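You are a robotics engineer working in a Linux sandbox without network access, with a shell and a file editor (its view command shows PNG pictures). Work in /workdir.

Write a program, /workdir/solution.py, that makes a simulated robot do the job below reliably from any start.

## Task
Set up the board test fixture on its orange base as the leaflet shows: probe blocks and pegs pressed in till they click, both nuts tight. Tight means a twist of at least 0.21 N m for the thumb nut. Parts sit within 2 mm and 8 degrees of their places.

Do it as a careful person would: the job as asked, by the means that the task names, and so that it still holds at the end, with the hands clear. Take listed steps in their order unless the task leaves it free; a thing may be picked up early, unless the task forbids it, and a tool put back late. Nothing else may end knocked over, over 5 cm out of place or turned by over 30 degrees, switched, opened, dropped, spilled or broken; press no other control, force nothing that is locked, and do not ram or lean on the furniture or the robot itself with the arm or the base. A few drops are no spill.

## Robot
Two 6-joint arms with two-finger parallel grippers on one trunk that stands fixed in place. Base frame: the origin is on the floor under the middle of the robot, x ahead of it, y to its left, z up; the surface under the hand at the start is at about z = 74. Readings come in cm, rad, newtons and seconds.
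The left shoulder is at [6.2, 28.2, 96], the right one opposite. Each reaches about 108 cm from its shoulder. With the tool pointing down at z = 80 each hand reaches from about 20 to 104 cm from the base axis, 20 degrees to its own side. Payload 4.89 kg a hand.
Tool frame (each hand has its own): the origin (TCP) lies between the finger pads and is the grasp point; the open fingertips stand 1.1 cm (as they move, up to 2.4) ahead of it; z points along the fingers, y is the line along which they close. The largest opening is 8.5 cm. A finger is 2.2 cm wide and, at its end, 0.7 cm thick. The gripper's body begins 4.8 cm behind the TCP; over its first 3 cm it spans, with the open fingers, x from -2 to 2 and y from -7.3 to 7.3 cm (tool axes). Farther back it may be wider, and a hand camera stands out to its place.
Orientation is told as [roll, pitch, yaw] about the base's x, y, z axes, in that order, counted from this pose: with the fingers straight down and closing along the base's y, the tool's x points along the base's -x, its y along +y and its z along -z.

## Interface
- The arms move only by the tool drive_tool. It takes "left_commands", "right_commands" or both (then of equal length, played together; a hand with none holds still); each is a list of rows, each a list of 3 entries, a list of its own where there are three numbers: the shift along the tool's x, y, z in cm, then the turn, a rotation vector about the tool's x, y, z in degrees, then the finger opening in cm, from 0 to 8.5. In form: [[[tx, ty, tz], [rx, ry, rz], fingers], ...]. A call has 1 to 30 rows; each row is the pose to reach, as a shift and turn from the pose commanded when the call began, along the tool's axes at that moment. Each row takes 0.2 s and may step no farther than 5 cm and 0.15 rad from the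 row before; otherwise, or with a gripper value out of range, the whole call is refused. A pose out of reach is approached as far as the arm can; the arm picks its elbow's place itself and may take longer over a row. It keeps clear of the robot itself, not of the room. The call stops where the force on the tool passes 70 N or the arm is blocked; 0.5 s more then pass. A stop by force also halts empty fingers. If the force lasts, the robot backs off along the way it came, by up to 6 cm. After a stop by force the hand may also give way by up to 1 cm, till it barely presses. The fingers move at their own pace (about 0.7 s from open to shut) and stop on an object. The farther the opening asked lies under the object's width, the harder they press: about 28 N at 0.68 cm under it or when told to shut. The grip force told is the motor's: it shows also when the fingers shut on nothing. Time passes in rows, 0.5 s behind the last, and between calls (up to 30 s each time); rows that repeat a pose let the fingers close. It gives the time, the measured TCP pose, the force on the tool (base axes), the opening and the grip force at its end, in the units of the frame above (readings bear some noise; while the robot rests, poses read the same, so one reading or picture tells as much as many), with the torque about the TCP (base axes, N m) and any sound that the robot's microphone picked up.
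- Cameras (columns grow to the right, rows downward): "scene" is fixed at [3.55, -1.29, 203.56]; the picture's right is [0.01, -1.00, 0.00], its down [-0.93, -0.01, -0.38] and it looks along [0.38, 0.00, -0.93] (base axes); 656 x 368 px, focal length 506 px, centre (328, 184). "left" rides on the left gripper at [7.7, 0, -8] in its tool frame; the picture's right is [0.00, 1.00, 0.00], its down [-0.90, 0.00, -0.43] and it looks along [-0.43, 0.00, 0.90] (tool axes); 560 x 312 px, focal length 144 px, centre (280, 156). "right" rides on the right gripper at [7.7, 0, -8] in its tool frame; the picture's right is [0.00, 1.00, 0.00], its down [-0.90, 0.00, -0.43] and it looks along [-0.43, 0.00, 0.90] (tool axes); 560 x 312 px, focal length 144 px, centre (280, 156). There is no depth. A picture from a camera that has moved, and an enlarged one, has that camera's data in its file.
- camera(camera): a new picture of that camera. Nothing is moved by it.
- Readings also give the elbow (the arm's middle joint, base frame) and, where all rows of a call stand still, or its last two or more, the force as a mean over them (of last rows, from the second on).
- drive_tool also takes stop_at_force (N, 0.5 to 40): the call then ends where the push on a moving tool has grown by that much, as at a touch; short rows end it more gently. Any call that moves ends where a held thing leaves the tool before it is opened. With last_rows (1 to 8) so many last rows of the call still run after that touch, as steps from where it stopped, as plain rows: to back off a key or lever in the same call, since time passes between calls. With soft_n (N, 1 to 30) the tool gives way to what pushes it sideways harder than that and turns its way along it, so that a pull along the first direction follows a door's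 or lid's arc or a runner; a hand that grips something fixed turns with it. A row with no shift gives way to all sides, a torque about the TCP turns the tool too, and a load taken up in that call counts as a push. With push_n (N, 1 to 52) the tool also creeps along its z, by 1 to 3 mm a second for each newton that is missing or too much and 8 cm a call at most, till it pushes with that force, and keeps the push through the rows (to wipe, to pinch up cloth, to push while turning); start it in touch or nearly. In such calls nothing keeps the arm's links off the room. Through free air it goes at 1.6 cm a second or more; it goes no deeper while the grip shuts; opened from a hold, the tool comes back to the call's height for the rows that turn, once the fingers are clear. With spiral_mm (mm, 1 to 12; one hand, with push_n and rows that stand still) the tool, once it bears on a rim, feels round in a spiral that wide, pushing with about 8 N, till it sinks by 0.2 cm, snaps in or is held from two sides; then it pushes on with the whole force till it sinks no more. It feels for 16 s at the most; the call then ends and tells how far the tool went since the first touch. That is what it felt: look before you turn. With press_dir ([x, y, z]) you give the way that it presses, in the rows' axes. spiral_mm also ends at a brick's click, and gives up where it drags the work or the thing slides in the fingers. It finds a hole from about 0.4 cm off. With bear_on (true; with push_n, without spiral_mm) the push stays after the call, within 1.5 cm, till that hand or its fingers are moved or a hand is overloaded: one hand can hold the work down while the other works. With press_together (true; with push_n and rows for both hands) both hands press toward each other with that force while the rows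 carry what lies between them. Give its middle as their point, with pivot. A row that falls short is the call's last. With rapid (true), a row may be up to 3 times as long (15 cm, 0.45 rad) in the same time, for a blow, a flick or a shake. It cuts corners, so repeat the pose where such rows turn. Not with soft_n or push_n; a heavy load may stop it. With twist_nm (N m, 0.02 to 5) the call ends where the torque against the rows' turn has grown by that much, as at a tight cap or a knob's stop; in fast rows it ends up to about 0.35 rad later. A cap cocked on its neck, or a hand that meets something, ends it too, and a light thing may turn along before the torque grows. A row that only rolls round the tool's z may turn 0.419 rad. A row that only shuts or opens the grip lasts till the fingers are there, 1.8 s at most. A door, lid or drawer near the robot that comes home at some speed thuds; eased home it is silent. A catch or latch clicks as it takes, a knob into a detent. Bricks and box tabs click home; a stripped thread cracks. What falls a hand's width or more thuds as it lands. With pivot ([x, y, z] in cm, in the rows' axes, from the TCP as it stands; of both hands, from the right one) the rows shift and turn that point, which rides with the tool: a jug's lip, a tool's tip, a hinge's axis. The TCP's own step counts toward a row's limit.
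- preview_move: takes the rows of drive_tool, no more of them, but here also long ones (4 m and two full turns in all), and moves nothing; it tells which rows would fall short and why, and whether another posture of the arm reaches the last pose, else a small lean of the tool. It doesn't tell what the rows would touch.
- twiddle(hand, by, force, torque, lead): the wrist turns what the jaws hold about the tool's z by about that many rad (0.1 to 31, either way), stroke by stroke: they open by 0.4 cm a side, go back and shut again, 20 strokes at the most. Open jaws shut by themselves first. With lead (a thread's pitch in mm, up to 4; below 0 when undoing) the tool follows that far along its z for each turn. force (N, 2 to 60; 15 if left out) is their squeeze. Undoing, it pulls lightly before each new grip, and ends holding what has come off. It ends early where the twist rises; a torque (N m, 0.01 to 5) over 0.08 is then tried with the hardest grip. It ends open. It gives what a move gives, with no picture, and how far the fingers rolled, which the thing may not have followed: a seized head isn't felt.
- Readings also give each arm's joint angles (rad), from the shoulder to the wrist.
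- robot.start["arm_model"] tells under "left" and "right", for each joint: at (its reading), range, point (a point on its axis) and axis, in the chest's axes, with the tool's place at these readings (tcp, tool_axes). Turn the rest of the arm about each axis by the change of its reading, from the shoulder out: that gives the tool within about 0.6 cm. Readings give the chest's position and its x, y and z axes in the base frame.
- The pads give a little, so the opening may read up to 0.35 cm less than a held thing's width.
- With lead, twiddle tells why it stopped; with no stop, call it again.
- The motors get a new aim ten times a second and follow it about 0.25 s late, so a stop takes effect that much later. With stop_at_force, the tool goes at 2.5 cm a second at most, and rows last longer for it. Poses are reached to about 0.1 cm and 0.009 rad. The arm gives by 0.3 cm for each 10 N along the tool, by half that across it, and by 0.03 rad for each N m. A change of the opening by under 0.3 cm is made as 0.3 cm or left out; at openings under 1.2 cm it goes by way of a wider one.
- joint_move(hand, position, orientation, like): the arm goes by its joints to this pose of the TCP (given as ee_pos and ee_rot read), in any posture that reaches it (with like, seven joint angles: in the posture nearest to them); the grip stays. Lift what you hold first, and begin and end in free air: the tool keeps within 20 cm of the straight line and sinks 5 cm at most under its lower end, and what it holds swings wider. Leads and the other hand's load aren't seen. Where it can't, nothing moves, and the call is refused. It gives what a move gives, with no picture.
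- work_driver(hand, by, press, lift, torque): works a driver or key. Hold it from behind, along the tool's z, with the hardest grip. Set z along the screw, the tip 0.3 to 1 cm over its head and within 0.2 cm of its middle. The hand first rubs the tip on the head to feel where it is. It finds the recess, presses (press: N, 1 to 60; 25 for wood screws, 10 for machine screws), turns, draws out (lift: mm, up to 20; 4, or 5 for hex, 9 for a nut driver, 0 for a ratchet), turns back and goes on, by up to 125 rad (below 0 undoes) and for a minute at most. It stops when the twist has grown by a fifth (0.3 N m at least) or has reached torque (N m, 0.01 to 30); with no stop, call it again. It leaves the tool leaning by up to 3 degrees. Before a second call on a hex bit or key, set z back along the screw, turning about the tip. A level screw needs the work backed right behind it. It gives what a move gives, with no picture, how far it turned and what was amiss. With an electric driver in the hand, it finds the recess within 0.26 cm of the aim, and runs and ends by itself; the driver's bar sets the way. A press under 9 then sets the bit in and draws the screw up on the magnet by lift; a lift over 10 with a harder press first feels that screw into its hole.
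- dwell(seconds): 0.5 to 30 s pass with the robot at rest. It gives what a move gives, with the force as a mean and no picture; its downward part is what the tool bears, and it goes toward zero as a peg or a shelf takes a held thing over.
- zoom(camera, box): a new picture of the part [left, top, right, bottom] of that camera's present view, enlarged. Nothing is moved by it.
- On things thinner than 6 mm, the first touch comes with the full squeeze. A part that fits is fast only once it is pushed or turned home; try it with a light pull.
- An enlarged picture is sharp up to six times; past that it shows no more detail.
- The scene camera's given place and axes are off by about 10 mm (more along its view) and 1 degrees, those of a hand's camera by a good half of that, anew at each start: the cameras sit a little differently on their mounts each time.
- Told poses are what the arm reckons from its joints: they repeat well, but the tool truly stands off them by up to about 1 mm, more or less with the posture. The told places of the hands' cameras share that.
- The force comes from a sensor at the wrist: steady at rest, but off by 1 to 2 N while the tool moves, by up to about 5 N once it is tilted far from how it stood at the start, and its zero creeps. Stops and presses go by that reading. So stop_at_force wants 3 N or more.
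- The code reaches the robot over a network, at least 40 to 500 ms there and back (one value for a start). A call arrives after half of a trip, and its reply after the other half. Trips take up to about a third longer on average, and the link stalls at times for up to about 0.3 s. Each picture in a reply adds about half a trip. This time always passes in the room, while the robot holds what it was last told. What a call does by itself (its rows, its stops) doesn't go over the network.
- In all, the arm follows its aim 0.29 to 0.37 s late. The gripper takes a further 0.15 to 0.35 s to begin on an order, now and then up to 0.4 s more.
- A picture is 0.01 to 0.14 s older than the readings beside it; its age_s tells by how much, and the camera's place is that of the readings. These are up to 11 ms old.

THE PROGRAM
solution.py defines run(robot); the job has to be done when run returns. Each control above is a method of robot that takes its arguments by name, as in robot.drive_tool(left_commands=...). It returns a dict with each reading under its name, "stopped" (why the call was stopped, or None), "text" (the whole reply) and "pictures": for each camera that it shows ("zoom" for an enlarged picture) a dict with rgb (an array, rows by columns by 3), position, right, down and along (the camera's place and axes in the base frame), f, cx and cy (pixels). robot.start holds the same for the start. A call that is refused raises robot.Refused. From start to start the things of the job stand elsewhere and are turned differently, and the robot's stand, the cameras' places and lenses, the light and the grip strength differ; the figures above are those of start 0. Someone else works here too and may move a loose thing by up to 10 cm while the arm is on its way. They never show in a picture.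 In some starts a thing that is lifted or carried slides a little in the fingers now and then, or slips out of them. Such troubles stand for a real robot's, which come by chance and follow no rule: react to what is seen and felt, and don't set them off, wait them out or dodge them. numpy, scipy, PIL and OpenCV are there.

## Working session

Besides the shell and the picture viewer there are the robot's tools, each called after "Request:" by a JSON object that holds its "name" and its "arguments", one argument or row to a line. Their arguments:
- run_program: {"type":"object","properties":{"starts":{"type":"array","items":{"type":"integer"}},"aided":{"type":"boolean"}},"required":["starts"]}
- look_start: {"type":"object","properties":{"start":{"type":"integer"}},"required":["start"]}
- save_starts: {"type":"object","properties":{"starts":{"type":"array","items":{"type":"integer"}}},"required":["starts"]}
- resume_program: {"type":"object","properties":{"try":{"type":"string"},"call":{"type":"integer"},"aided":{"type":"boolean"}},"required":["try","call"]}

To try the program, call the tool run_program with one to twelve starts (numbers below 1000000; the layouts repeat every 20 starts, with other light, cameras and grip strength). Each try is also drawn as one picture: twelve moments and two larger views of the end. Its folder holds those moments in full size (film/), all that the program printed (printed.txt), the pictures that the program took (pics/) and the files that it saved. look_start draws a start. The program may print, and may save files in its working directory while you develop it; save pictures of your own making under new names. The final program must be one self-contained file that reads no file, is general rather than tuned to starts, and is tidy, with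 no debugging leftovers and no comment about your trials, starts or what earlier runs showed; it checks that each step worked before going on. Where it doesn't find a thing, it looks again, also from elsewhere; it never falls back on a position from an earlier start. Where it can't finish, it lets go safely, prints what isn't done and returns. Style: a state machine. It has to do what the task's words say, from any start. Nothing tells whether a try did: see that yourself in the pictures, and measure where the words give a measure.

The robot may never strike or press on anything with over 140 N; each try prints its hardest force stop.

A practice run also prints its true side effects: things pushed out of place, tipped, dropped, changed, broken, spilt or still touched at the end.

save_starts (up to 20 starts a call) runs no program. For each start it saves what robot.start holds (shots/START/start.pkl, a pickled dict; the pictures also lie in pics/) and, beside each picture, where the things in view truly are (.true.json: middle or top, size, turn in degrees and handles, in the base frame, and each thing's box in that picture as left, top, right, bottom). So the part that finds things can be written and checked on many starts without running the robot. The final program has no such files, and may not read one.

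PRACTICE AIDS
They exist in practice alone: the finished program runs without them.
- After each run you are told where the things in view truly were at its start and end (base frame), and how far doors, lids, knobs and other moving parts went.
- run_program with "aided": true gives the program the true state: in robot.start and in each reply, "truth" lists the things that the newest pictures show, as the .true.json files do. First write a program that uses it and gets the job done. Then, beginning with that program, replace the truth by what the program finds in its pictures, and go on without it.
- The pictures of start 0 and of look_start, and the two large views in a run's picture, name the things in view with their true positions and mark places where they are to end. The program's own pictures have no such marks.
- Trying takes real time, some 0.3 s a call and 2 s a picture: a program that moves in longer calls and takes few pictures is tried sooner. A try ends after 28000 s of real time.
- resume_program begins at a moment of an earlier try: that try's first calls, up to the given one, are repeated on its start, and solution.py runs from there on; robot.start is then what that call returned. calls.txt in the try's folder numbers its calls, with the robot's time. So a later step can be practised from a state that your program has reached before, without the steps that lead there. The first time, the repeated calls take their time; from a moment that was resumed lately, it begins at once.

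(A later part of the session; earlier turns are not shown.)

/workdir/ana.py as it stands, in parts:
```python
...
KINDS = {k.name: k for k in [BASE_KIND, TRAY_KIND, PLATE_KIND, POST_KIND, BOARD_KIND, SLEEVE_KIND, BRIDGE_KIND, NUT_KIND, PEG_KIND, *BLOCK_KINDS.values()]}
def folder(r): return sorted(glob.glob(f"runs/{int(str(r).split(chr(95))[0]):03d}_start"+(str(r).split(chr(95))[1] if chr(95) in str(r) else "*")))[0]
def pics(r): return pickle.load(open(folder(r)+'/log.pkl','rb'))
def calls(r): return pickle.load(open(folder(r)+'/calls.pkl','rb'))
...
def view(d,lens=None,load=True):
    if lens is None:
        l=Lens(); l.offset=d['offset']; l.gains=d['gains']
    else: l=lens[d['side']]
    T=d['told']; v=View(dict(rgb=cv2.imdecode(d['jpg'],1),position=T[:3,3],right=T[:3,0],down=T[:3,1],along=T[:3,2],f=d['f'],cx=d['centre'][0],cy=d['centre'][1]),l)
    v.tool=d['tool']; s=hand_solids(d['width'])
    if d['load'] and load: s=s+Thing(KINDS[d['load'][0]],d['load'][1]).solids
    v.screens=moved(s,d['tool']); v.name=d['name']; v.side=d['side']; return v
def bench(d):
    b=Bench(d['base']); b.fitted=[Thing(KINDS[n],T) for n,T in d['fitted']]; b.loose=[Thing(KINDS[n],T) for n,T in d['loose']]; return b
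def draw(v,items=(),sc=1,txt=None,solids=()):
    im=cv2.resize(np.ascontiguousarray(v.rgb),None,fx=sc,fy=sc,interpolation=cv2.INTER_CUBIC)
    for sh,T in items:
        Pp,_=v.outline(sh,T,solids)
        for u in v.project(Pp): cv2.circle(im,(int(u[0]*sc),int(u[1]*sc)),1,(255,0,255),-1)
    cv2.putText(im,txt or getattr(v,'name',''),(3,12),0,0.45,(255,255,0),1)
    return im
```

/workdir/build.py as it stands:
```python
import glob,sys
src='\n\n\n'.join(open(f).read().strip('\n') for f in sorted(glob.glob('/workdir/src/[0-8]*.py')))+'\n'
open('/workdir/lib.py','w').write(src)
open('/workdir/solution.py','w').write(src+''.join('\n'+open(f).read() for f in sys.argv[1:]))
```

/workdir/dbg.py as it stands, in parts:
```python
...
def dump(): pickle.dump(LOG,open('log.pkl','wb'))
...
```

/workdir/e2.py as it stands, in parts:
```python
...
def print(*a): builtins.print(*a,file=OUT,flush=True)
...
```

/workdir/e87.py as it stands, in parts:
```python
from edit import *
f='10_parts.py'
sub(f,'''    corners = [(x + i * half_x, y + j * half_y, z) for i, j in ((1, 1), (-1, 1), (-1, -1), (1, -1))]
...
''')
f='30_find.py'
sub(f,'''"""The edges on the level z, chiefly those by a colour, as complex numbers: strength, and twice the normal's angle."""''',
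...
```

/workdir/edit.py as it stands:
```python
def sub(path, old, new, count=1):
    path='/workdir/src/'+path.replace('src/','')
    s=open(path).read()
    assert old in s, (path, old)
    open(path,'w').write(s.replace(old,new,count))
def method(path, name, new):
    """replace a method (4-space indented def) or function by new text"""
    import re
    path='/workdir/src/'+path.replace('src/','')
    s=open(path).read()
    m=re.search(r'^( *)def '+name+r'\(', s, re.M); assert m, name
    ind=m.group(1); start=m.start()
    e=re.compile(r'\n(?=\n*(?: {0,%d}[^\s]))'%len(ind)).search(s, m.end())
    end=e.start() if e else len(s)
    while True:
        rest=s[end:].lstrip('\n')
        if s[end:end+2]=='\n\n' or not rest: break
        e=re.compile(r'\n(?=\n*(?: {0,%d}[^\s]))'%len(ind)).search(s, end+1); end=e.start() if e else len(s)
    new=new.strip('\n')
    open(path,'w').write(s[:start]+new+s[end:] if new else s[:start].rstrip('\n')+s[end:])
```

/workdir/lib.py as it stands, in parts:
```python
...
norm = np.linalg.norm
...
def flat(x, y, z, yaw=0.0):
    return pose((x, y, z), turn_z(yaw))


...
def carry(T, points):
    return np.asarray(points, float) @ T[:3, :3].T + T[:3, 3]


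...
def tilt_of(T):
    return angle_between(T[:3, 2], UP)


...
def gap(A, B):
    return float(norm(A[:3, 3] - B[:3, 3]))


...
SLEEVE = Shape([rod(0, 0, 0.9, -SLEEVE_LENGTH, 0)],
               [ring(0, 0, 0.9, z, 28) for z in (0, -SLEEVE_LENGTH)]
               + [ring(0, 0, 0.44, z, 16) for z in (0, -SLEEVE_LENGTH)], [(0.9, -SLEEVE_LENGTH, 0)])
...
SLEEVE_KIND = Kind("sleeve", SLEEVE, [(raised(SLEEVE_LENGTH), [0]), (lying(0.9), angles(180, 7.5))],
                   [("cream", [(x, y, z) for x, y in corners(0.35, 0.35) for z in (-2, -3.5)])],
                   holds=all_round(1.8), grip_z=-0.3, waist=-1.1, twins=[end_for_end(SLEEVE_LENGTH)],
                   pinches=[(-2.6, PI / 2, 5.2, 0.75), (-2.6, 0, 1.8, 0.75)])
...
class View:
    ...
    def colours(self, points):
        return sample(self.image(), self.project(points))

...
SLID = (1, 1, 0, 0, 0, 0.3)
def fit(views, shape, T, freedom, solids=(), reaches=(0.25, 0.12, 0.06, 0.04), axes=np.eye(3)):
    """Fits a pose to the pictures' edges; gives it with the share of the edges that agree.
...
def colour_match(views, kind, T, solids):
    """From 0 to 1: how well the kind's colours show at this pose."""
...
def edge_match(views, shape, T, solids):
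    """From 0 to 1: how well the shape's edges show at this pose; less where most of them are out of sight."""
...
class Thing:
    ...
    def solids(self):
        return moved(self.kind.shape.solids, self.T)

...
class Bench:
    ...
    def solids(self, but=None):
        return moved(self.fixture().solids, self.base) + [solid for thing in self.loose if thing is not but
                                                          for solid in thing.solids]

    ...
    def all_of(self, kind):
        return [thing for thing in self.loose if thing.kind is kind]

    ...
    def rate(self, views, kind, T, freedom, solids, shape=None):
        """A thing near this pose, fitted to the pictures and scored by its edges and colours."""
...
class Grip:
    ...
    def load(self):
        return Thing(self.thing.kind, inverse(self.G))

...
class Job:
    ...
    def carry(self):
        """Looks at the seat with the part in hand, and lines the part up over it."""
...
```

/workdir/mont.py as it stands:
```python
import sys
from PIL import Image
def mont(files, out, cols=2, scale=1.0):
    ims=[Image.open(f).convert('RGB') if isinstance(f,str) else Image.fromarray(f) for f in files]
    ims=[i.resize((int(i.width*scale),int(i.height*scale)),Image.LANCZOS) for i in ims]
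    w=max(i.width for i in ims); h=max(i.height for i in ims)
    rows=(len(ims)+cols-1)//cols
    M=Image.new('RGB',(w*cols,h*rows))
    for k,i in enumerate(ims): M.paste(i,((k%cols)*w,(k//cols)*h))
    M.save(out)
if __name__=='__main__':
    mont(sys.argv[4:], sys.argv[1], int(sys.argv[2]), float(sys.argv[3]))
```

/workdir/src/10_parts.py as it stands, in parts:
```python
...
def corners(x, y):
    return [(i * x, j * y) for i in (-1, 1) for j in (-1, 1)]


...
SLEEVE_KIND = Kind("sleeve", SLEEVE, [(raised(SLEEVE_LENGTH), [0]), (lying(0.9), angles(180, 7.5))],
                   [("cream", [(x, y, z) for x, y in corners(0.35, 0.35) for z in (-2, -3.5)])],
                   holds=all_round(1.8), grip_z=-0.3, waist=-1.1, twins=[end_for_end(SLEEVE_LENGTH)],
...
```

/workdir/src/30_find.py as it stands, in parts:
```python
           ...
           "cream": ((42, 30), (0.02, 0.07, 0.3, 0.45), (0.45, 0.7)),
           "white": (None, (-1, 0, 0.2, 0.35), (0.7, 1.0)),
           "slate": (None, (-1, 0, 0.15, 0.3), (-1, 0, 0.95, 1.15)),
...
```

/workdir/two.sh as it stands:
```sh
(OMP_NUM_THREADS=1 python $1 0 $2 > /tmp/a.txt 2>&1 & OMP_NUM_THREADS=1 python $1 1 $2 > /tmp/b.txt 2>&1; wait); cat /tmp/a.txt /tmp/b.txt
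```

```bash
cd /workdir && sed -n '465,476p;517,529p;564,576p' runs/029_start107/log.txt | grep pic; cat > t94.py <<'EOF'
from ana import *
L=pics('29_107')
ims=[]
T=flat(44.05,-10.08,79.2)
for i in map(int,sys.argv[1:]):
    v=view(L[i]); b=bench(L[i]); th=[t for t in b.loose if t.kind is SLEEVE_KIND and gap(t.T,T)<1][0]
    s=b.solids(th)
    T2,share=fit([v],SLEEVE,th.T,SLID,s,reaches=(0.3,0.2,0.1))
    pts=carry(T2,SLEEVE_KIND.marks[0][1]); c=v.colours(pts)
    hsv=cv2.cvtColor(c.astype(np.float32)[None],cv2.COLOR_RGB2HSV)[0]
    print(i,'share %.2f edge %.2f colour %.2f'%(share,edge_match([v],SLEEVE,T2,s),colour_match([v],SLEEVE_KIND,T2,s)),hsv.mean(0),v.lens.gains)
    ims.append(draw(v,[(SLEEVE,T2)],1,str(i)))
mont(ims,'v/a.png',3,1)
EOF
python t94.py $(sed -n '465,476p;517,529p;564,576p' runs/029_start107/log.txt | grep pic | awk '{print $3}')
```

```text
      #290 pic 88 right
      #292 pic 89 right
      #294 pic 90 right
      #322 pic 107 right
      #324 pic 108 right
      #326 pic 109 right
      #348 pic 122 right
      #350 pic 123 right
      #352 pic 124 right
== pick [sleeve 10] t=738 cpu=187 call=352
88 share 0.70 edge 0.58 colour 0.58 [69.37  0.07  0.94] [0.92 0.95 1.  ]
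89 share 0.95 edge 0.74 colour 0.61 [62.68  0.08  0.96] [0.92 0.95 1.  ]
90 share 0.86 edge 0.54 colour 0.27 [80.97  0.05  0.82] [0.92 0.95 1.  ]
107 share 0.88 edge 0.63 colour 0.35 [76.66  0.06  0.95] [0.92 0.95 1.  ]
108 share 0.97 edge 0.74 colour 0.65 [63.21  0.1   0.97] [0.92 0.95 1.  ]
109 share 0.81 edge 0.54 colour 0.39 [75.39  0.05  0.84] [0.92 0.95 1.  ]
122 share 0.85 edge 0.63 colour 0.35 [79.69  0.06  0.84] [0.92 0.95 1.  ]
123 share 0.95 edge 0.75 colour 0.63 [64.48  0.11  1.  ] [0.92 0.95 1.  ]
124 share 0.85 edge 0.53 colour 0.50 [71.77  0.05  0.81] [0.92 0.95 1.  ]Traceback (most recent call last):
  File "/workdir/t94.py", line 5, in <module>
    for i in map(int,sys.argv[1:]):
             ~~~^^^^^^^^^^^^^^^^^^
ValueError: invalid literal for int() with base 10: '[sleeve'
```

View /workdir/v/a.png

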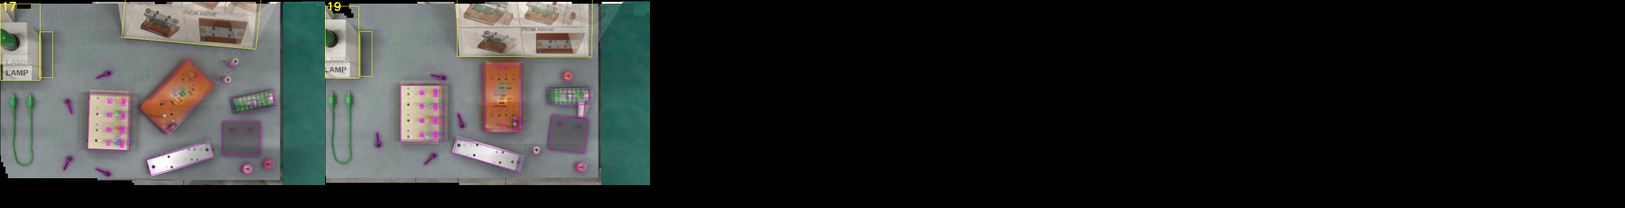

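```bash
cd /workdir && python t94.py 88 89 90 107 108 109 >/dev/null; cat > t95.py <<'EOF'
# colour statistics of close views, per kind
from ana import *
import re
out=collections.defaultdict(list)
F=sorted(glob.glob('runs/02[489]_start*'))[int(sys.argv[1])::2]
for f in F:
    try: L=pickle.load(open(f+'/log.pkl','rb'))
    except Exception as e: continue
    for i,d in enumerate(L):
        # the last locate view before a carry = verified part
        if d['name']=='locate' and i+1<len(L) and L[i+1]['name']=='carry' and L[i+1]['load']:
            kind=KINDS[L[i+1]['load'][0]]; b=bench(d)
            j=i
            ths=b.all_of(kind)
            if not ths: continue
            th=min(ths,key=lambda t:norm(t.middle-carry(d['tool'],(0,0,3.6))))
            for j in (i,i-1):
                if L[j]['name']!='locate': continue
                v=view(L[j]); s=b.solids(th)
                r=b.rate([v],kind,th.T,SLID,s)
                T2,share=fit([v],kind.shape,th.T,SLID,s,reaches=(0.3,0.2,0.1))
                hs=[]
                for colour,own in kind.marks:
                    c=v.colours(carry(T2,own)); hs.append(cv2.cvtColor(c.astype(np.float32)[None],cv2.COLOR_RGB2HSV)[0])
                out[kind.name].append(dict(f=f,j=j,hover=j==i,score=r.score,share=share,edge=edge_match([v],kind.shape,T2,s),colour=colour_match([v],kind,T2,s),hsv=hs,tilt=tilt_of(T2)))
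pickle.dump(dict(out),open(f'data/col{sys.argv[1]}.pkl','wb'))
EOF
bash two.sh t95.py; cat > t96.py <<'EOF'
from ana import *
out=collections.defaultdict(list)
for k in '01':
    for n,v in pickle.load(open(f'data/col{k}.pkl','rb')).items(): out[n]+=v
for n,v in out.items():
    for hover in (False,True):
        w=[x for x in v if x['hover']==hover]
        q=lambda key: np.percentile([x[key] for x in w],(0,3,10,50)).round(2)
        print(f'{n:13s}',hover,len(w),'score',q('score'),'colour',q('colour'),'edge',q('edge'),'share',q('share'))
for n in ('sleeve','post','bridge'):
    H=np.array([np.median(x['hsv'][0],0) for x in out[n]])
    print(n); print(np.percentile(H,(0,2,10,50,90,98,100),axis=0).T)
EOF
python t96.py
```

```text
red block     False 36 score [0.7  0.7  0.73 0.77] colour [0.98 0.99 1.   1.  ] edge [0.61 0.61 0.63 0.66] share [0.76 0.8  0.84 0.9 ]
red block     True 36 score [0.56 0.63 0.74 0.79] colour [0.72 0.8  0.86 0.91] edge [0.74 0.74 0.75 0.77] share [0.78 0.78 0.8  1.  ]
yellow block  False 36 score [0.73 0.73 0.75 0.78] colour [1. 1. 1. 1.] edge [0.61 0.61 0.62 0.64] share [0.83 0.84 0.87 0.96]
yellow block  True 36 score [0.73 0.75 0.77 0.83] colour [1. 1. 1. 1.] edge [0.67 0.67 0.68 0.7 ] share [0.76 0.79 0.86 1.  ]
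blue block    False 37 score [0.62 0.67 0.7  0.76] colour [0.99 1.   1.   1.  ] edge [0.6  0.63 0.63 0.66] share [0.58 0.7  0.72 0.89]
blue block    True 37 score [0.48 0.63 0.74 0.86] colour [0.62 0.77 0.94 1.  ] edge [0.67 0.72 0.74 0.76] share [0.78 0.78 0.82 1.  ]
green block   False 36 score [0.64 0.66 0.69 0.75] colour [0.99 1.   1.   1.  ] edge [0.61 0.61 0.62 0.64] share [0.61 0.71 0.74 0.88]
green block   True 36 score [0.38 0.55 0.73 0.86] colour [0.49 0.75 0.91 1.  ] edge [0.72 0.73 0.73 0.75] share [0.74 0.78 0.79 1.  ]
post          False 143 score [0.39 0.44 0.48 0.56] colour [0.75 0.78 0.8  0.9 ] edge [0.38 0.41 0.43 0.5 ] share [0.55 0.62 0.66 0.77]
post          True 143 score [0.42 0.46 0.49 0.59] colour [0.75 0.8  0.84 1.  ] edge [0.39 0.43 0.45 0.5 ] share [0.54 0.6  0.66 0.75]
board         False 35 score [0.62 0.65 0.72 0.85] colour [0.72 0.79 0.85 1.  ] edge [0.7  0.7  0.72 0.76] share [0.91 0.92 0.93 0.97]
board         True 35 score [0.69 0.75 0.82 0.87] colour [0.83 0.89 0.99 1.  ] edge [0.73 0.73 0.76 0.78] share [0.86 0.9  0.93 0.97]
sleeve        False 68 score [0.53 0.66 0.72 0.79] colour [0.63 0.88 0.88 1.  ] edge [0.58 0.61 0.64 0.71] share [0.75 0.78 0.87 0.95]
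sleeve        True 68 score [0.33 0.55 0.64 0.74] colour [0.5  0.79 0.98 1.  ] edge [0.45 0.47 0.53 0.61] share [0.69 0.77 0.83 0.91]
bridge        False 34 score [0.53 0.73 0.83 0.89] colour [0.67 0.92 1.   1.  ] edge [0.75 0.79 0.8  0.85] share [0.79 0.83 0.85 0.93]
bridge        True 34 score [0.39 0.55 0.76 0.84] colour [0.55 0.73 0.92 1.  ] edge [0.73 0.77 0.79 0.84] share [0.71 0.74 0.76 0.85]
nut           False 66 score [0.57 0.66 0.68 0.72] colour [0.77 0.96 0.99 1.  ] edge [0.65 0.65 0.65 0.69] share [0.59 0.61 0.68 0.76]
nut           True 66 score [0.06 0.49 0.58 0.69] colour [0.39 0.76 0.84 1.  ] edge [0.02 0.62 0.64 0.66] share [0.56 0.59 0.64 0.74]
peg           False 130 score [0.52 0.55 0.62 0.67] colour [0.74 0.91 0.97 1.  ] edge [0.49 0.53 0.55 0.58] share [0.57 0.69 0.72 0.78]
peg           True 130 score [0.36 0.41 0.44 0.53] colour [0.56 0.62 0.67 0.67] edge [0.47 0.51 0.55 0.61] share [0.64 0.73 0.75 0.81]
sleeve
[[31.75 33.52 37.35 42.65 50.57 61.4  66.13]
 [ 0.06  0.1   0.1   0.12  0.16  0.17  0.21]
 [ 0.6   0.8   1.06  1.27  1.57  2.01  2.21]]
post
[[ 11.91  28.19  33.37  53.62 223.18 275.09 351.12]
 [  0.01   0.01   0.02   0.03   0.05   0.09   0.16]
 [  0.83   0.96   1.03   1.39   2.39   2.75   3.17]]
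bridge
[[ 36.33  42.95  67.46 196.06 234.04 284.55 312.92]
 [  0.     0.     0.01   0.02   0.03   0.04   0.06]
 [  0.83   0.93   1.16   1.58   2.25   2.34   2.43]]
```

View /workdir/v/a.png

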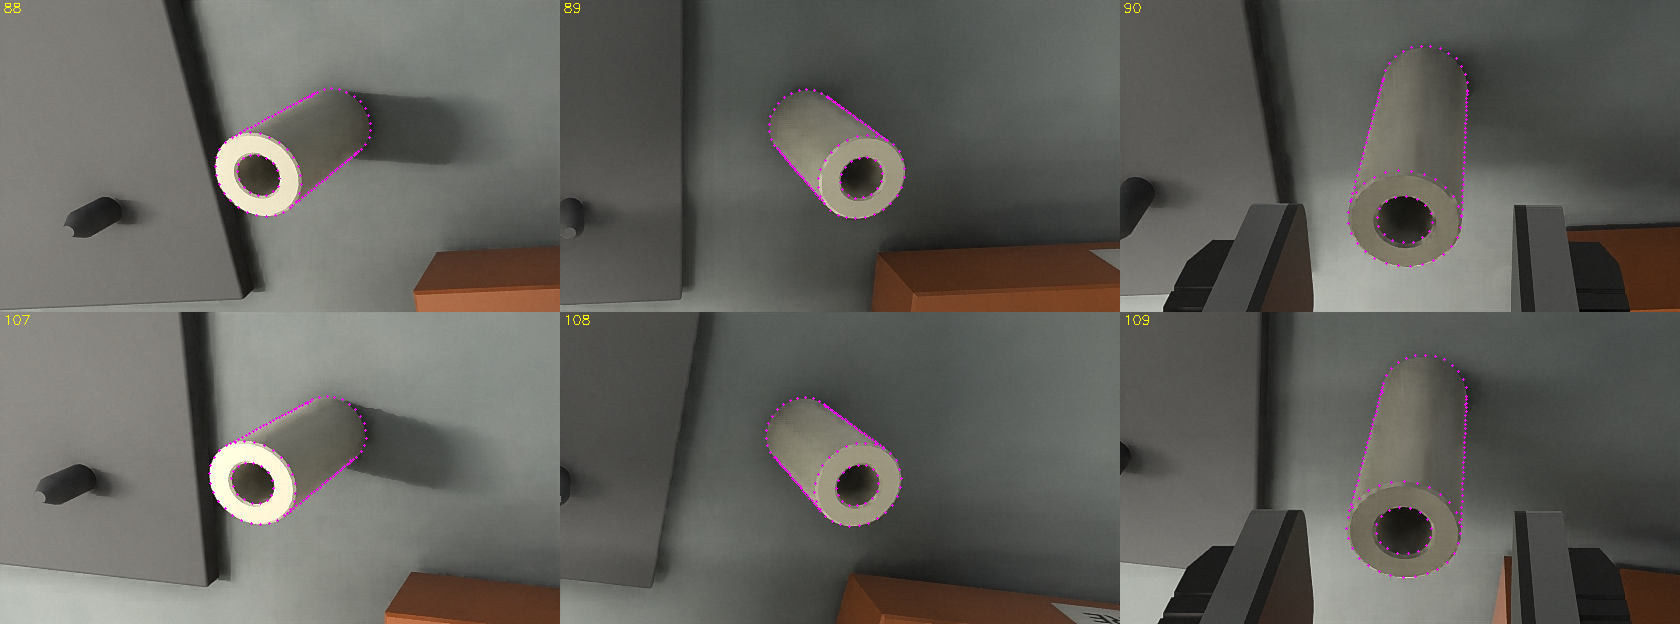

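```bash
cd /workdir && for x in "107 peg is not" "112 nut is not" "119 sleeve is not"; do s=${x%% *}; echo "-- $s"; grep -B14 -A1 "${x#* }" runs/029_start$s/log.txt | cut -c1-170; grep -A45 "${x#* }" runs/029_start$s/log.txt | grep -v "^      #" | head -14; done; echo; grep -A20 -m1 take_stock runs/029_start107/log.txt | grep board;  grep -A20 -m1 take_stock runs/029_start112/log.txt; grep -A50 "No bridge" runs/029_start112/log.txt | grep -v "^      #"
```

```text
-- 107
      #555 drive_tool 6 {'stop_at_force': 7} t=1468 l p=[47.12 39.75 76.8 ] F=[0.4 0.4 3.4] Mz=0.01 w=0.55 g=36 
      #556 drive_tool 1  t=1469 l p=[47.11 39.76 76.95] F=[0.9 0.5 0.4] Mz=0.01 w=0.00 g=30 stopped in row 1 (left hand): the held thing left the tool; 
      #557 drive_tool 1  t=1471 l p=[47.08 39.75 76.97] F=[0.8 0.6 0.4] Mz=0.00 w=1.49 g=0 
      #558 drive_tool 3  t=1472 l p=[47.08 39.73 80.55] F=[0.8 0.6 0.3] Mz=0.00 w=1.49 g=0 
== choose [peg 17] t=1472 cpu=204 call=558
    plan: True left peg at [47.09 39.15 74.56] tilt 45 w 1.4 open 2.6 cost 0.34 final True [55.28 -0.92 84.8 ]
== locate [peg 17] t=1472 cpu=204 call=558
      #559 drive_tool 22  t=1478 l p=[52.83 36.67 86.94] F=[0.1 0.8 1.2] Mz=0.01 w=1.49 g=0 
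      #560 drive_tool 4  t=1480 l p=[54.02 35.96 86.88] F=[0.3 0.6 0.9] Mz=0.01 w=1.49 g=0 
      #561 pic 156 left
    refit: False peg [47.09 36.67 74.87] yaw 90.0 tilt 83.0 score 1.00
      #562 drive_tool 4  t=1482 l p=[40.02 36.01 86.92] F=[0.8 0.2 0.9] Mz=0.01 w=1.49 g=0 
      #563 pic 157 left
    refit: False peg [47.09 36.67 74.87] yaw 90.0 tilt 83.0 score 1.00
!! The peg is not where it was seen; looking again.
== survey [peg 17] t=1482 cpu=206 call=563
!! The peg is not where it was seen; looking again.
== survey [peg 17] t=1482 cpu=206 call=563
    follow_base: True [53.64  3.11 77.2 ] yaw -90.1 tilt 0.0
    take_stock: 
        tray [50.7  25.61 77.9 ] yaw 0.0 tilt 0.0 0.87
        plate [ 43.26 -19.38  74.8 ] yaw -0.0 tilt 0.0 0.64
        peg [43.77 36.97 74.87] yaw 67.6 tilt 83.0 0.75
== choose [peg 17] t=1514 cpu=220 call=588
    plan: True left peg at [44.72 39.26 74.56] tilt 60 w 1.4 open 2.6 cost 0.82 final True [55.27 -0.94 84.8 ]
== locate [peg 17] t=1514 cpu=221 call=588
    refit: True peg [43.82 36.94 74.87] yaw 67.6 tilt 83.0 score 0.67
    plan: True left peg at [44.78 39.23 74.56] tilt 60 w 1.4 open 2.6 cost 0.64 final True [55.27 -0.94 84.8 ]
    refit: True peg [43.82 36.97 74.87] yaw 67.6 tilt 83.0 score 0.56
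== pick [peg 17] t=1541 cpu=221 call=593
-- 112
      #355 drive_tool 3  t=780 r p=[50.35 12.02 89.62] F=[-0.5 -0.1  0.5] Mz=-0.04 w=4.20 g=0 
== check [nut 12] t=780 cpu=78 call=355
      #356 pic 97 right
    misfit: 0.042534853752934317 nut [50.33 12.06 84.8 ] yaw -87.5 tilt 0.0 score 0.48
== choose [nut 13] t=780 cpu=78 call=356
    plan: True right nut at [ 39.37 -16.25  75.5 ] tilt 0 w 2.8 open 3.6 cost 2.22 final True [51.17 -6.32 85.4 ]
== locate [nut 13] t=780 cpu=78 call=356
      #357 drive_tool 8  t=783 r p=[ 46.49 -13.78  87.55] F=[0.4 0.1 0.9] Mz=0.00 w=4.20 g=0 
      #358 pic 98 right
    refit: True nut [ 39.32 -16.25  76.2 ] yaw -0.7 tilt 0.0 score 0.75
    plan: True right nut at [ 39.32 -16.25  75.5 ] tilt 0 w 2.8 open 3.6 cost 2.11 final True [51.17 -6.32 85.4 ]
      #359 drive_tool 5  t=785 r p=[ 39.37 -16.2   81.  ] F=[-0.4  0.   1.1] Mz=-0.03 w=3.55 g=0 
      #360 pic 99 right
    refit: False nut [ 39.32 -16.25  76.2 ] yaw -0.7 tilt 0.0 score 0.75
!! The nut is not where it was seen; looking again.
== survey [nut 13] t=785 cpu=80 call=360
!! The nut is not where it was seen; looking again.
== survey [nut 13] t=785 cpu=80 call=360
    follow_base: True [50.73  2.83 77.2 ] yaw -87.4 tilt 0.0
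    take_stock: 
        tray [49.11 22.83 77.9 ] yaw -2.3 tilt 0.0 0.89
        plate [ 42.99 -18.95  74.8 ] yaw -2.2 tilt 0.0 0.63
        nut [ 45.34 -19.19  76.2 ] yaw -9.4 tilt 0.0 0.85
        peg [77.1  22.14 74.87] yaw 138.0 tilt 83.0 0.74
        peg [46.23 34.43 74.87] yaw 162.5 tilt 83.0 0.72
        peg [33.52  3.28 74.87] yaw -147.8 tilt 83.0 0.69
        peg [67.19 24.08 74.87] yaw -160.8 tilt 83.0 0.66
== choose [nut 13] t=811 cpu=103 call=385
    plan: True right nut at [ 45.34 -19.19  75.5 ] tilt 0 w 2.8 open 3.6 cost 2.27 final True [51.14 -6.36 85.4 ]
== locate [nut 13] t=811 cpu=104 call=385
-- 119
      #249 drive_tool 1  t=483 r p=[56.8  -5.84 82.1 ] F=[ 0.  -0.6  0.3] Mz=0.01 w=2.69 g=0 
      #250 drive_tool 3  t=485 r p=[56.75 -5.85 85.74] F=[ 0.2 -0.2 -0.5] Mz=0.00 w=2.69 g=0 
== check [sleeve 9] t=485 cpu=45 call=250
      #251 pic 69 right
    misfit: 0.06002516563045847 sleeve [56.73 -5.86 82.43] yaw 0.2 tilt 0.0 score 0.76
== choose [sleeve 10] t=485 cpu=45 call=251
    plan: True right sleeve at [ 62.18 -31.46  74.9 ] tilt 45 w 1.8 open 3.0 cost 0.75 final True [75.16 -5.84 82.4 ]
== locate [sleeve 10] t=485 cpu=46 call=251
      #252 drive_tool 9  t=489 r p=[ 65.12 -24.63  87.17] F=[ 0.2 -0.5  0. ] Mz=0.00 w=2.69 g=0 
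      #253 pic 70 right
    refit: False sleeve [ 59.58 -31.31  74.9 ] yaw -3.5 tilt 90.0 score 0.52
      #254 drive_tool 4  t=492 r p=[ 64.17 -38.6   87.19] F=[ 0.4 -0.3  0.1] Mz=0.00 w=2.69 g=0 
      #255 pic 71 right
    refit: False sleeve [ 59.58 -31.31  74.9 ] yaw -3.5 tilt 90.0 score 0.52
!! The sleeve is not where it was seen; looking again.
== survey [sleeve 10] t=492 cpu=47 call=255
!! The sleeve is not where it was seen; looking again.
== survey [sleeve 10] t=492 cpu=47 call=255
    follow_base: True [65.96 -5.78 77.2 ] yaw -0.0 tilt 0.0
    take_stock: 
        tray [60.74 20.56 77.9 ] yaw 0.0 tilt 0.0 0.88
        bridge [47.38 -0.67 76.8 ] yaw 74.1 tilt 0.0 0.94
        plate [ 53.99 -27.22  74.8 ] yaw -7.9 tilt 0.0 0.59
        nut [ 72.95 -26.84  75.4 ] yaw 4.5 tilt 0.0 0.86
        nut [ 43.26 -31.12  75.4 ] yaw 8.8 tilt 0.0 0.85
        sleeve [ 64.3  -34.95  74.9 ] yaw 147.0 tilt 90.0 0.79
        peg [72.24 12.79 74.87] yaw 76.3 tilt 83.0 0.73
        peg [49.75 34.59 74.87] yaw 5.8 tilt 83.0 0.73
        peg [47.37 16.1  74.87] yaw 132.6 tilt 83.0 0.72
        peg [56.13  7.12 74.87] yaw 19.0 tilt 83.0 0.72

        board [ 60.55 -14.06  75.73] yaw -2.7 tilt 21.3 0.86
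    take_stock: 
        tray [49.12 22.83 77.9 ] yaw -2.3 tilt 0.0 0.90
        bridge [39.16  3.09 76.8 ] yaw 88.0 tilt 0.0 0.92
        plate [ 42.98 -18.99  74.8 ] yaw -2.0 tilt 0.0 0.51
        board [ 59.89 -20.29  75.55] yaw -174.7 tilt 21.0 0.83
        nut [ 47.83 -13.9   76.2 ] yaw 9.6 tilt 0.0 0.83
        nut [ 39.34 -16.29  76.2 ] yaw 5.3 tilt 0.0 0.82
        blue block [42.02 18.62 77.93] yaw 87.7 tilt 0.0 0.80
        yellow block [55.82 18.07 77.93] yaw 87.8 tilt 0.0 0.79
        sleeve [ 32.17 -24.39  79.2 ] yaw 8.4 tilt 0.0 0.78
        sleeve [ 34.51 -15.86  79.2 ] yaw 1.3 tilt 0.0 0.75
        green block [51.24 18.25 77.93] yaw 87.8 tilt 0.0 0.75
        red block [46.62 18.43 77.93] yaw 88.0 tilt 0.0 0.74
        peg [46.24 34.46 74.87] yaw 162.6 tilt 83.0 0.73
        peg [77.15 22.11 74.87] yaw 138.0 tilt 83.0 0.72
        peg [67.22 24.07 74.87] yaw -161.4 tilt 83.0 0.70
        post [46.82 22.93 78.02] yaw 87.7 tilt 0.0 0.70
        peg [33.56  3.27 74.87] yaw -148.1 tilt 83.0 0.70
        post [56.01 22.56 78.02] yaw 87.7 tilt 0.0 0.68
        post [42.22 23.11 78.02] yaw 87.7 tilt 0.0 0.67
        post [51.41 22.74 78.02] yaw 87.7 tilt 0.0 0.63
!! No bridge is within reach; looking again.
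== survey [bridge 11] t=468 cpu=46 call=278
    follow_base: True [50.76  2.82 77.2 ] yaw -87.4 tilt 0.0
    take_stock: 
        tray [49.12 22.84 77.9 ] yaw -2.2 tilt 0.0 0.83
        bridge [39.14  3.08 76.8 ] yaw 88.0 tilt 0.0 0.92
        plate [ 43.01 -18.91  74.8 ] yaw -2.1 tilt 0.0 0.48
        nut [ 47.83 -13.89  76.2 ] yaw -14.0 tilt 0.0 0.85
        nut [ 39.37 -16.25  76.2 ] yaw -0.7 tilt 0.0 0.80
        peg [46.25 34.42 74.87] yaw 162.5 tilt 83.0 0.71
        peg [77.15 22.11 74.87] yaw 138.0 tilt 83.0 0.71
        peg [67.21 24.1  74.87] yaw -161.3 tilt 83.0 0.69
        peg [33.51  3.28 74.87] yaw -148.3 tilt 83.0 0.68
== choose [bridge 11] t=492 cpu=75 call=303
    plan: True right bridge at [39.14  3.08 76.3 ] tilt 0 w 5.2 open 7.4 cost 0.46 final True [50.76  2.82 83.4 ]
== locate [bridge 11] t=492 cpu=76 call=303
    refit: True bridge [39.19  3.17 76.8 ] yaw 88.0 tilt 0.0 score 0.89
    plan: True right bridge at [39.19  3.17 76.3 ] tilt 0 w 5.2 open 7.4 cost 0.45 final True [50.76  2.82 83.4 ]
    refit: True bridge [39.17  3.15 76.8 ] yaw 88.0 tilt 0.0 score 0.89
== pick [bridge 11] t=531 cpu=76 call=308
```

```bash
cd /workdir && cat > e88.py <<'EOF'
from edit import *
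sub('30_find.py','''           "white": (None''','''           "ivory": ((55, 45), (0.02, 0.05, 0.3, 0.45), (0.4, 0.6)),
           "white": (None''')
sub('10_parts.py','[("cream", [(x, y, z) for x, y in corners(0.35, 0.35)','[("ivory", [(x, y, z) for x, y in corners(0.35, 0.35)')
EOF
python e88.py; python build.py dev.py; python t94.py 88 89 90 107 108 109 122 123 124
python - <<'EOF'
import glob,re,collections,numpy as np
S=collections.defaultdict(list)
for f in sorted(glob.glob('/workdir/runs/02[489]_start*/log.txt')):
    t=open(f).read()
    m=re.search(r'take_stock: \n((?:        \w.*\n)+)',t)
    if not m: continue
    c=collections.Counter()
    for l in m.group(1).strip().split('\n'):
        n=l.strip().split(' [')[0]; S[n].append((float(l.split()[-1]),f.split('/')[3])); c[n]+=1
    if sum(c.values())!=20: print(f,c)
for n,v in S.items():
    v.sort(); print(n,len(v),v[:4],np.median([x[0] for x in v]))
EOF
(OMP_NUM_THREADS=1 python t20.py 0 1 2 3 4 5 6 7 8 9 > /tmp/a.txt 2>&1 & OMP_NUM_THREADS=1 python t20.py 10 11 12 13 14 15 16 17 18 19 > /tmp/b.txt 2>&1; wait); cat /tmp/a.txt /tmp/b.txt | grep -o "^[0-9]* \|sle [^ ]*\|MISS" | tr '\n' ' '
```

```text
88 share 0.70 edge 0.58 colour 0.80 [69.37  0.07  0.94] [0.92 0.95 1.  ]
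89 share 0.95 edge 0.74 colour 0.88 [62.68  0.08  0.96] [0.92 0.95 1.  ]
90 share 0.86 edge 0.54 colour 0.63 [80.97  0.05  0.82] [0.92 0.95 1.  ]
107 share 0.88 edge 0.63 colour 0.75 [76.66  0.06  0.95] [0.92 0.95 1.  ]
108 share 0.97 edge 0.74 colour 0.88 [63.21  0.1   0.97] [0.92 0.95 1.  ]
109 share 0.81 edge 0.54 colour 0.75 [75.39  0.05  0.84] [0.92 0.95 1.  ]
122 share 0.85 edge 0.63 colour 0.62 [79.69  0.06  0.84] [0.92 0.95 1.  ]
123 share 0.95 edge 0.75 colour 0.88 [64.48  0.11  1.  ] [0.92 0.95 1.  ]
124 share 0.85 edge 0.53 colour 0.78 [71.77  0.05  0.81] [0.92 0.95 1.  ]
/workdir/runs/028_start93/log.txt Counter({'peg': 4, 'post': 4, 'nut': 2, 'sleeve': 2, 'tray': 1, 'bridge': 1, 'plate': 1, 'blue block': 1, 'yellow block': 1, 'green block': 1, 'red block': 1})
tray 36 [(0.73, '028_start93'), (0.74, '024_start63'), (0.75, '024_start75'), (0.78, '028_start95')] 0.835
bridge 36 [(0.77, '024_start75'), (0.79, '028_start95'), (0.85, '028_start90'), (0.85, '028_start98')] 0.91
plate 36 [(0.48, '024_start71'), (0.48, '028_start98'), (0.5, '024_start67'), (0.5, '024_start74')] 0.58
board 35 [(0.71, '024_start61'), (0.75, '029_start113'), (0.76, '024_start79'), (0.77, '029_start119')] 0.83
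nut 72 [(0.69, '024_start61'), (0.73, '029_start101'), (0.73, '029_start113'), (0.75, '028_start95')] 0.82
sleeve 72 [(0.52, '029_start119'), (0.54, '028_start99'), (0.67, '024_start79'), (0.68, '029_start111')] 0.77
blue block 36 [(0.68, '029_start103'), (0.71, '028_start90'), (0.72, '024_start75'), (0.72, '028_start89')] 0.77
yellow block 36 [(0.7, '024_start74'), (0.7, '028_start89'), (0.7, '029_start103'), (0.7, '029_start117')] 0.745
green block 36 [(0.66, '029_start103'), (0.68, '028_start85'), (0.7, '028_start93'), (0.7, '029_start101')] 0.74
peg 144 [(0.5, '024_start67'), (0.51, '028_start87'), (0.54, '028_start95'), (0.54, '029_start107')] 0.7
red block 36 [(0.67, '028_start93'), (0.69, '028_start85'), (0.7, '024_start72'), (0.71, '028_start88')] 0.74
post 144 [(0.46, '028_start90'), (0.5, '028_start95'), (0.51, '024_start63'), (0.52, '028_start95')] 0.63
0  sle 81,80/31 1  sle 77,72/28 2  sle 83,77/46 3  sle 85,83/38 4  sle 85,80/56 5  sle 77,74/38 6  sle 84,77/41 7  sle 81,67/34 8  sle 77,75/34 9  sle 78,77/38 10  sle 77,75/34 11  sle 84,77/33 12  sle 81,79/36 13  sle 83,82/38 14  sle 84,79/39 15  sle 82,78/44 16  sle 77,67/41 17  sle 72,70/44 18  sle 84,79/33 19  sle 76,54/00 
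```

```bash
cd /workdir && cat hook_drop.py; cat drops.sh; grep -h "left the tool" runs/02[489]_start*/log.txt | grep "^!!" | cut -c1-60 | sort | uniq -c; for f in runs/02[489]_start*/log.txt; do grep -A1 "^!!.*left the tool\|^!!.*no longer" $f | grep "^==" | sed "s|^|$f |"; done
```

```text
import random
MOST_STATES, MOST_MISHAPS = 1200, 200
THREAD = 0.0
NOW["limit"] = (2000, 2800)
rng = random.Random(os.getcwd() + str(time.time()))
DROP = dict(call=None, done=set(), row=None)
def _tighten(self):
    if self.arm.load: self.let_go()
    self.step.tight = True
    return State.CHECK
Job.tighten = _tighten
_carry, _drive, _rows = Job.carry, Arm.drive, Arm.rows
def _c(self):
    k = len(self.steps)
    if k not in DROP['done'] and self.seat_aim.final and rng.random() < DROP_SHARE.get(self.step.kind.name.split()[-1], 0):
        DROP['call'] = 0 if rng.random() < 0.7 else 1
    if self.seat_aim.final: DROP['done'].add(k)
    try: return _carry(self)
    finally: DROP['call'] = None
def _d(self, poses, opening=None, **o):
    if DROP['call'] is not None and self.load:
        if DROP['call'] == 0:
            DROP['call'] = None
            k = rng.randrange(len(poses) // 4, len(poses))
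            poses = (poses + [poses[-1]] * 3)[:k + 3][:30]
            DROP['row'] = min(k, len(poses) - 3)
            _drive(self, poses); DROP['row'] = None
            say(f"$$ DROP {self.load.kind.name} near {self.T[:3,3]}")
            self.grip(0)
            raise Trouble('dropped on purpose')
        DROP['call'] -= 1
    return _drive(self, poses, opening, **o)
def _r(self, poses, opening):
    rows = _rows(self, poses, opening)
    if DROP['row'] is not None:
        for r in rows[DROP['row']:]: r[2] = min(8.5, self.width + 2.0)
    return rows
Job.carry, Arm.drive, Arm.rows = _c, _d, _r
def _af(self, state):
    self.step.failures += 1
    if self.step.failures > 5 and not self.arm.load and (self.step.clicks or self.step.kind is NUT_KIND):
        say(f"$$ GAVE UP {self.step.kind.name}")
        self.steps.pop(0)
        return State.CHOOSE
    return state
Job.after_failure = _af
for d in runs/$1_*; do echo "##### $d"; grep -E '^(!!|\$\$|END|Traceback)|Error' $d/log.txt | grep -v "dropped on purpose" | sed 's/; looking again.//; s/ *the commanded pose is now the measured one//; s/the held thing left the tool/LEFT/' | cut -c1-130 | uniq -c | sed 's/^ *1 //; s/^ *//' | head -${2:-40}; done
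      1 !! carry: the left arm was stopped: stopped in row 11 (left 
      1 !! carry: the left arm was stopped: stopped in row 16 (left 
      1 !! carry: the left arm was stopped: stopped in row 5 (left h
      1 !! carry: the left arm was stopped: stopped in row 8 (left h
      1 !! carry: the right arm was stopped: stopped in row 4 (right
      1 !! carry: the right arm was stopped: stopped in row 5 (right
runs/024_start67/log.txt == recover [sleeve 9] t=486 cpu=99 call=256
runs/024_start79/log.txt == recover [blue block 2] t=214 cpu=32 call=103
runs/024_start79/log.txt == recover [blue block 2] t=308 cpu=72 call=142
runs/028_start82/log.txt == recover [bridge 11] t=466 cpu=39 call=282
runs/028_start93/log.txt == recover [post 4] t=256 cpu=25 call=135
runs/029_start106/log.txt == recover [blue block 2] t=166 cpu=27 call=103
```

```bash
cd /workdir && (echo "DROP_SHARE=dict(block=.2,post=.35,board=.5,sleeve=.4,bridge=.5,nut=.4,peg=.25)"; cat hook_drop.py) > hook.py && python build.py dev.py
```

```text
(no output)
```

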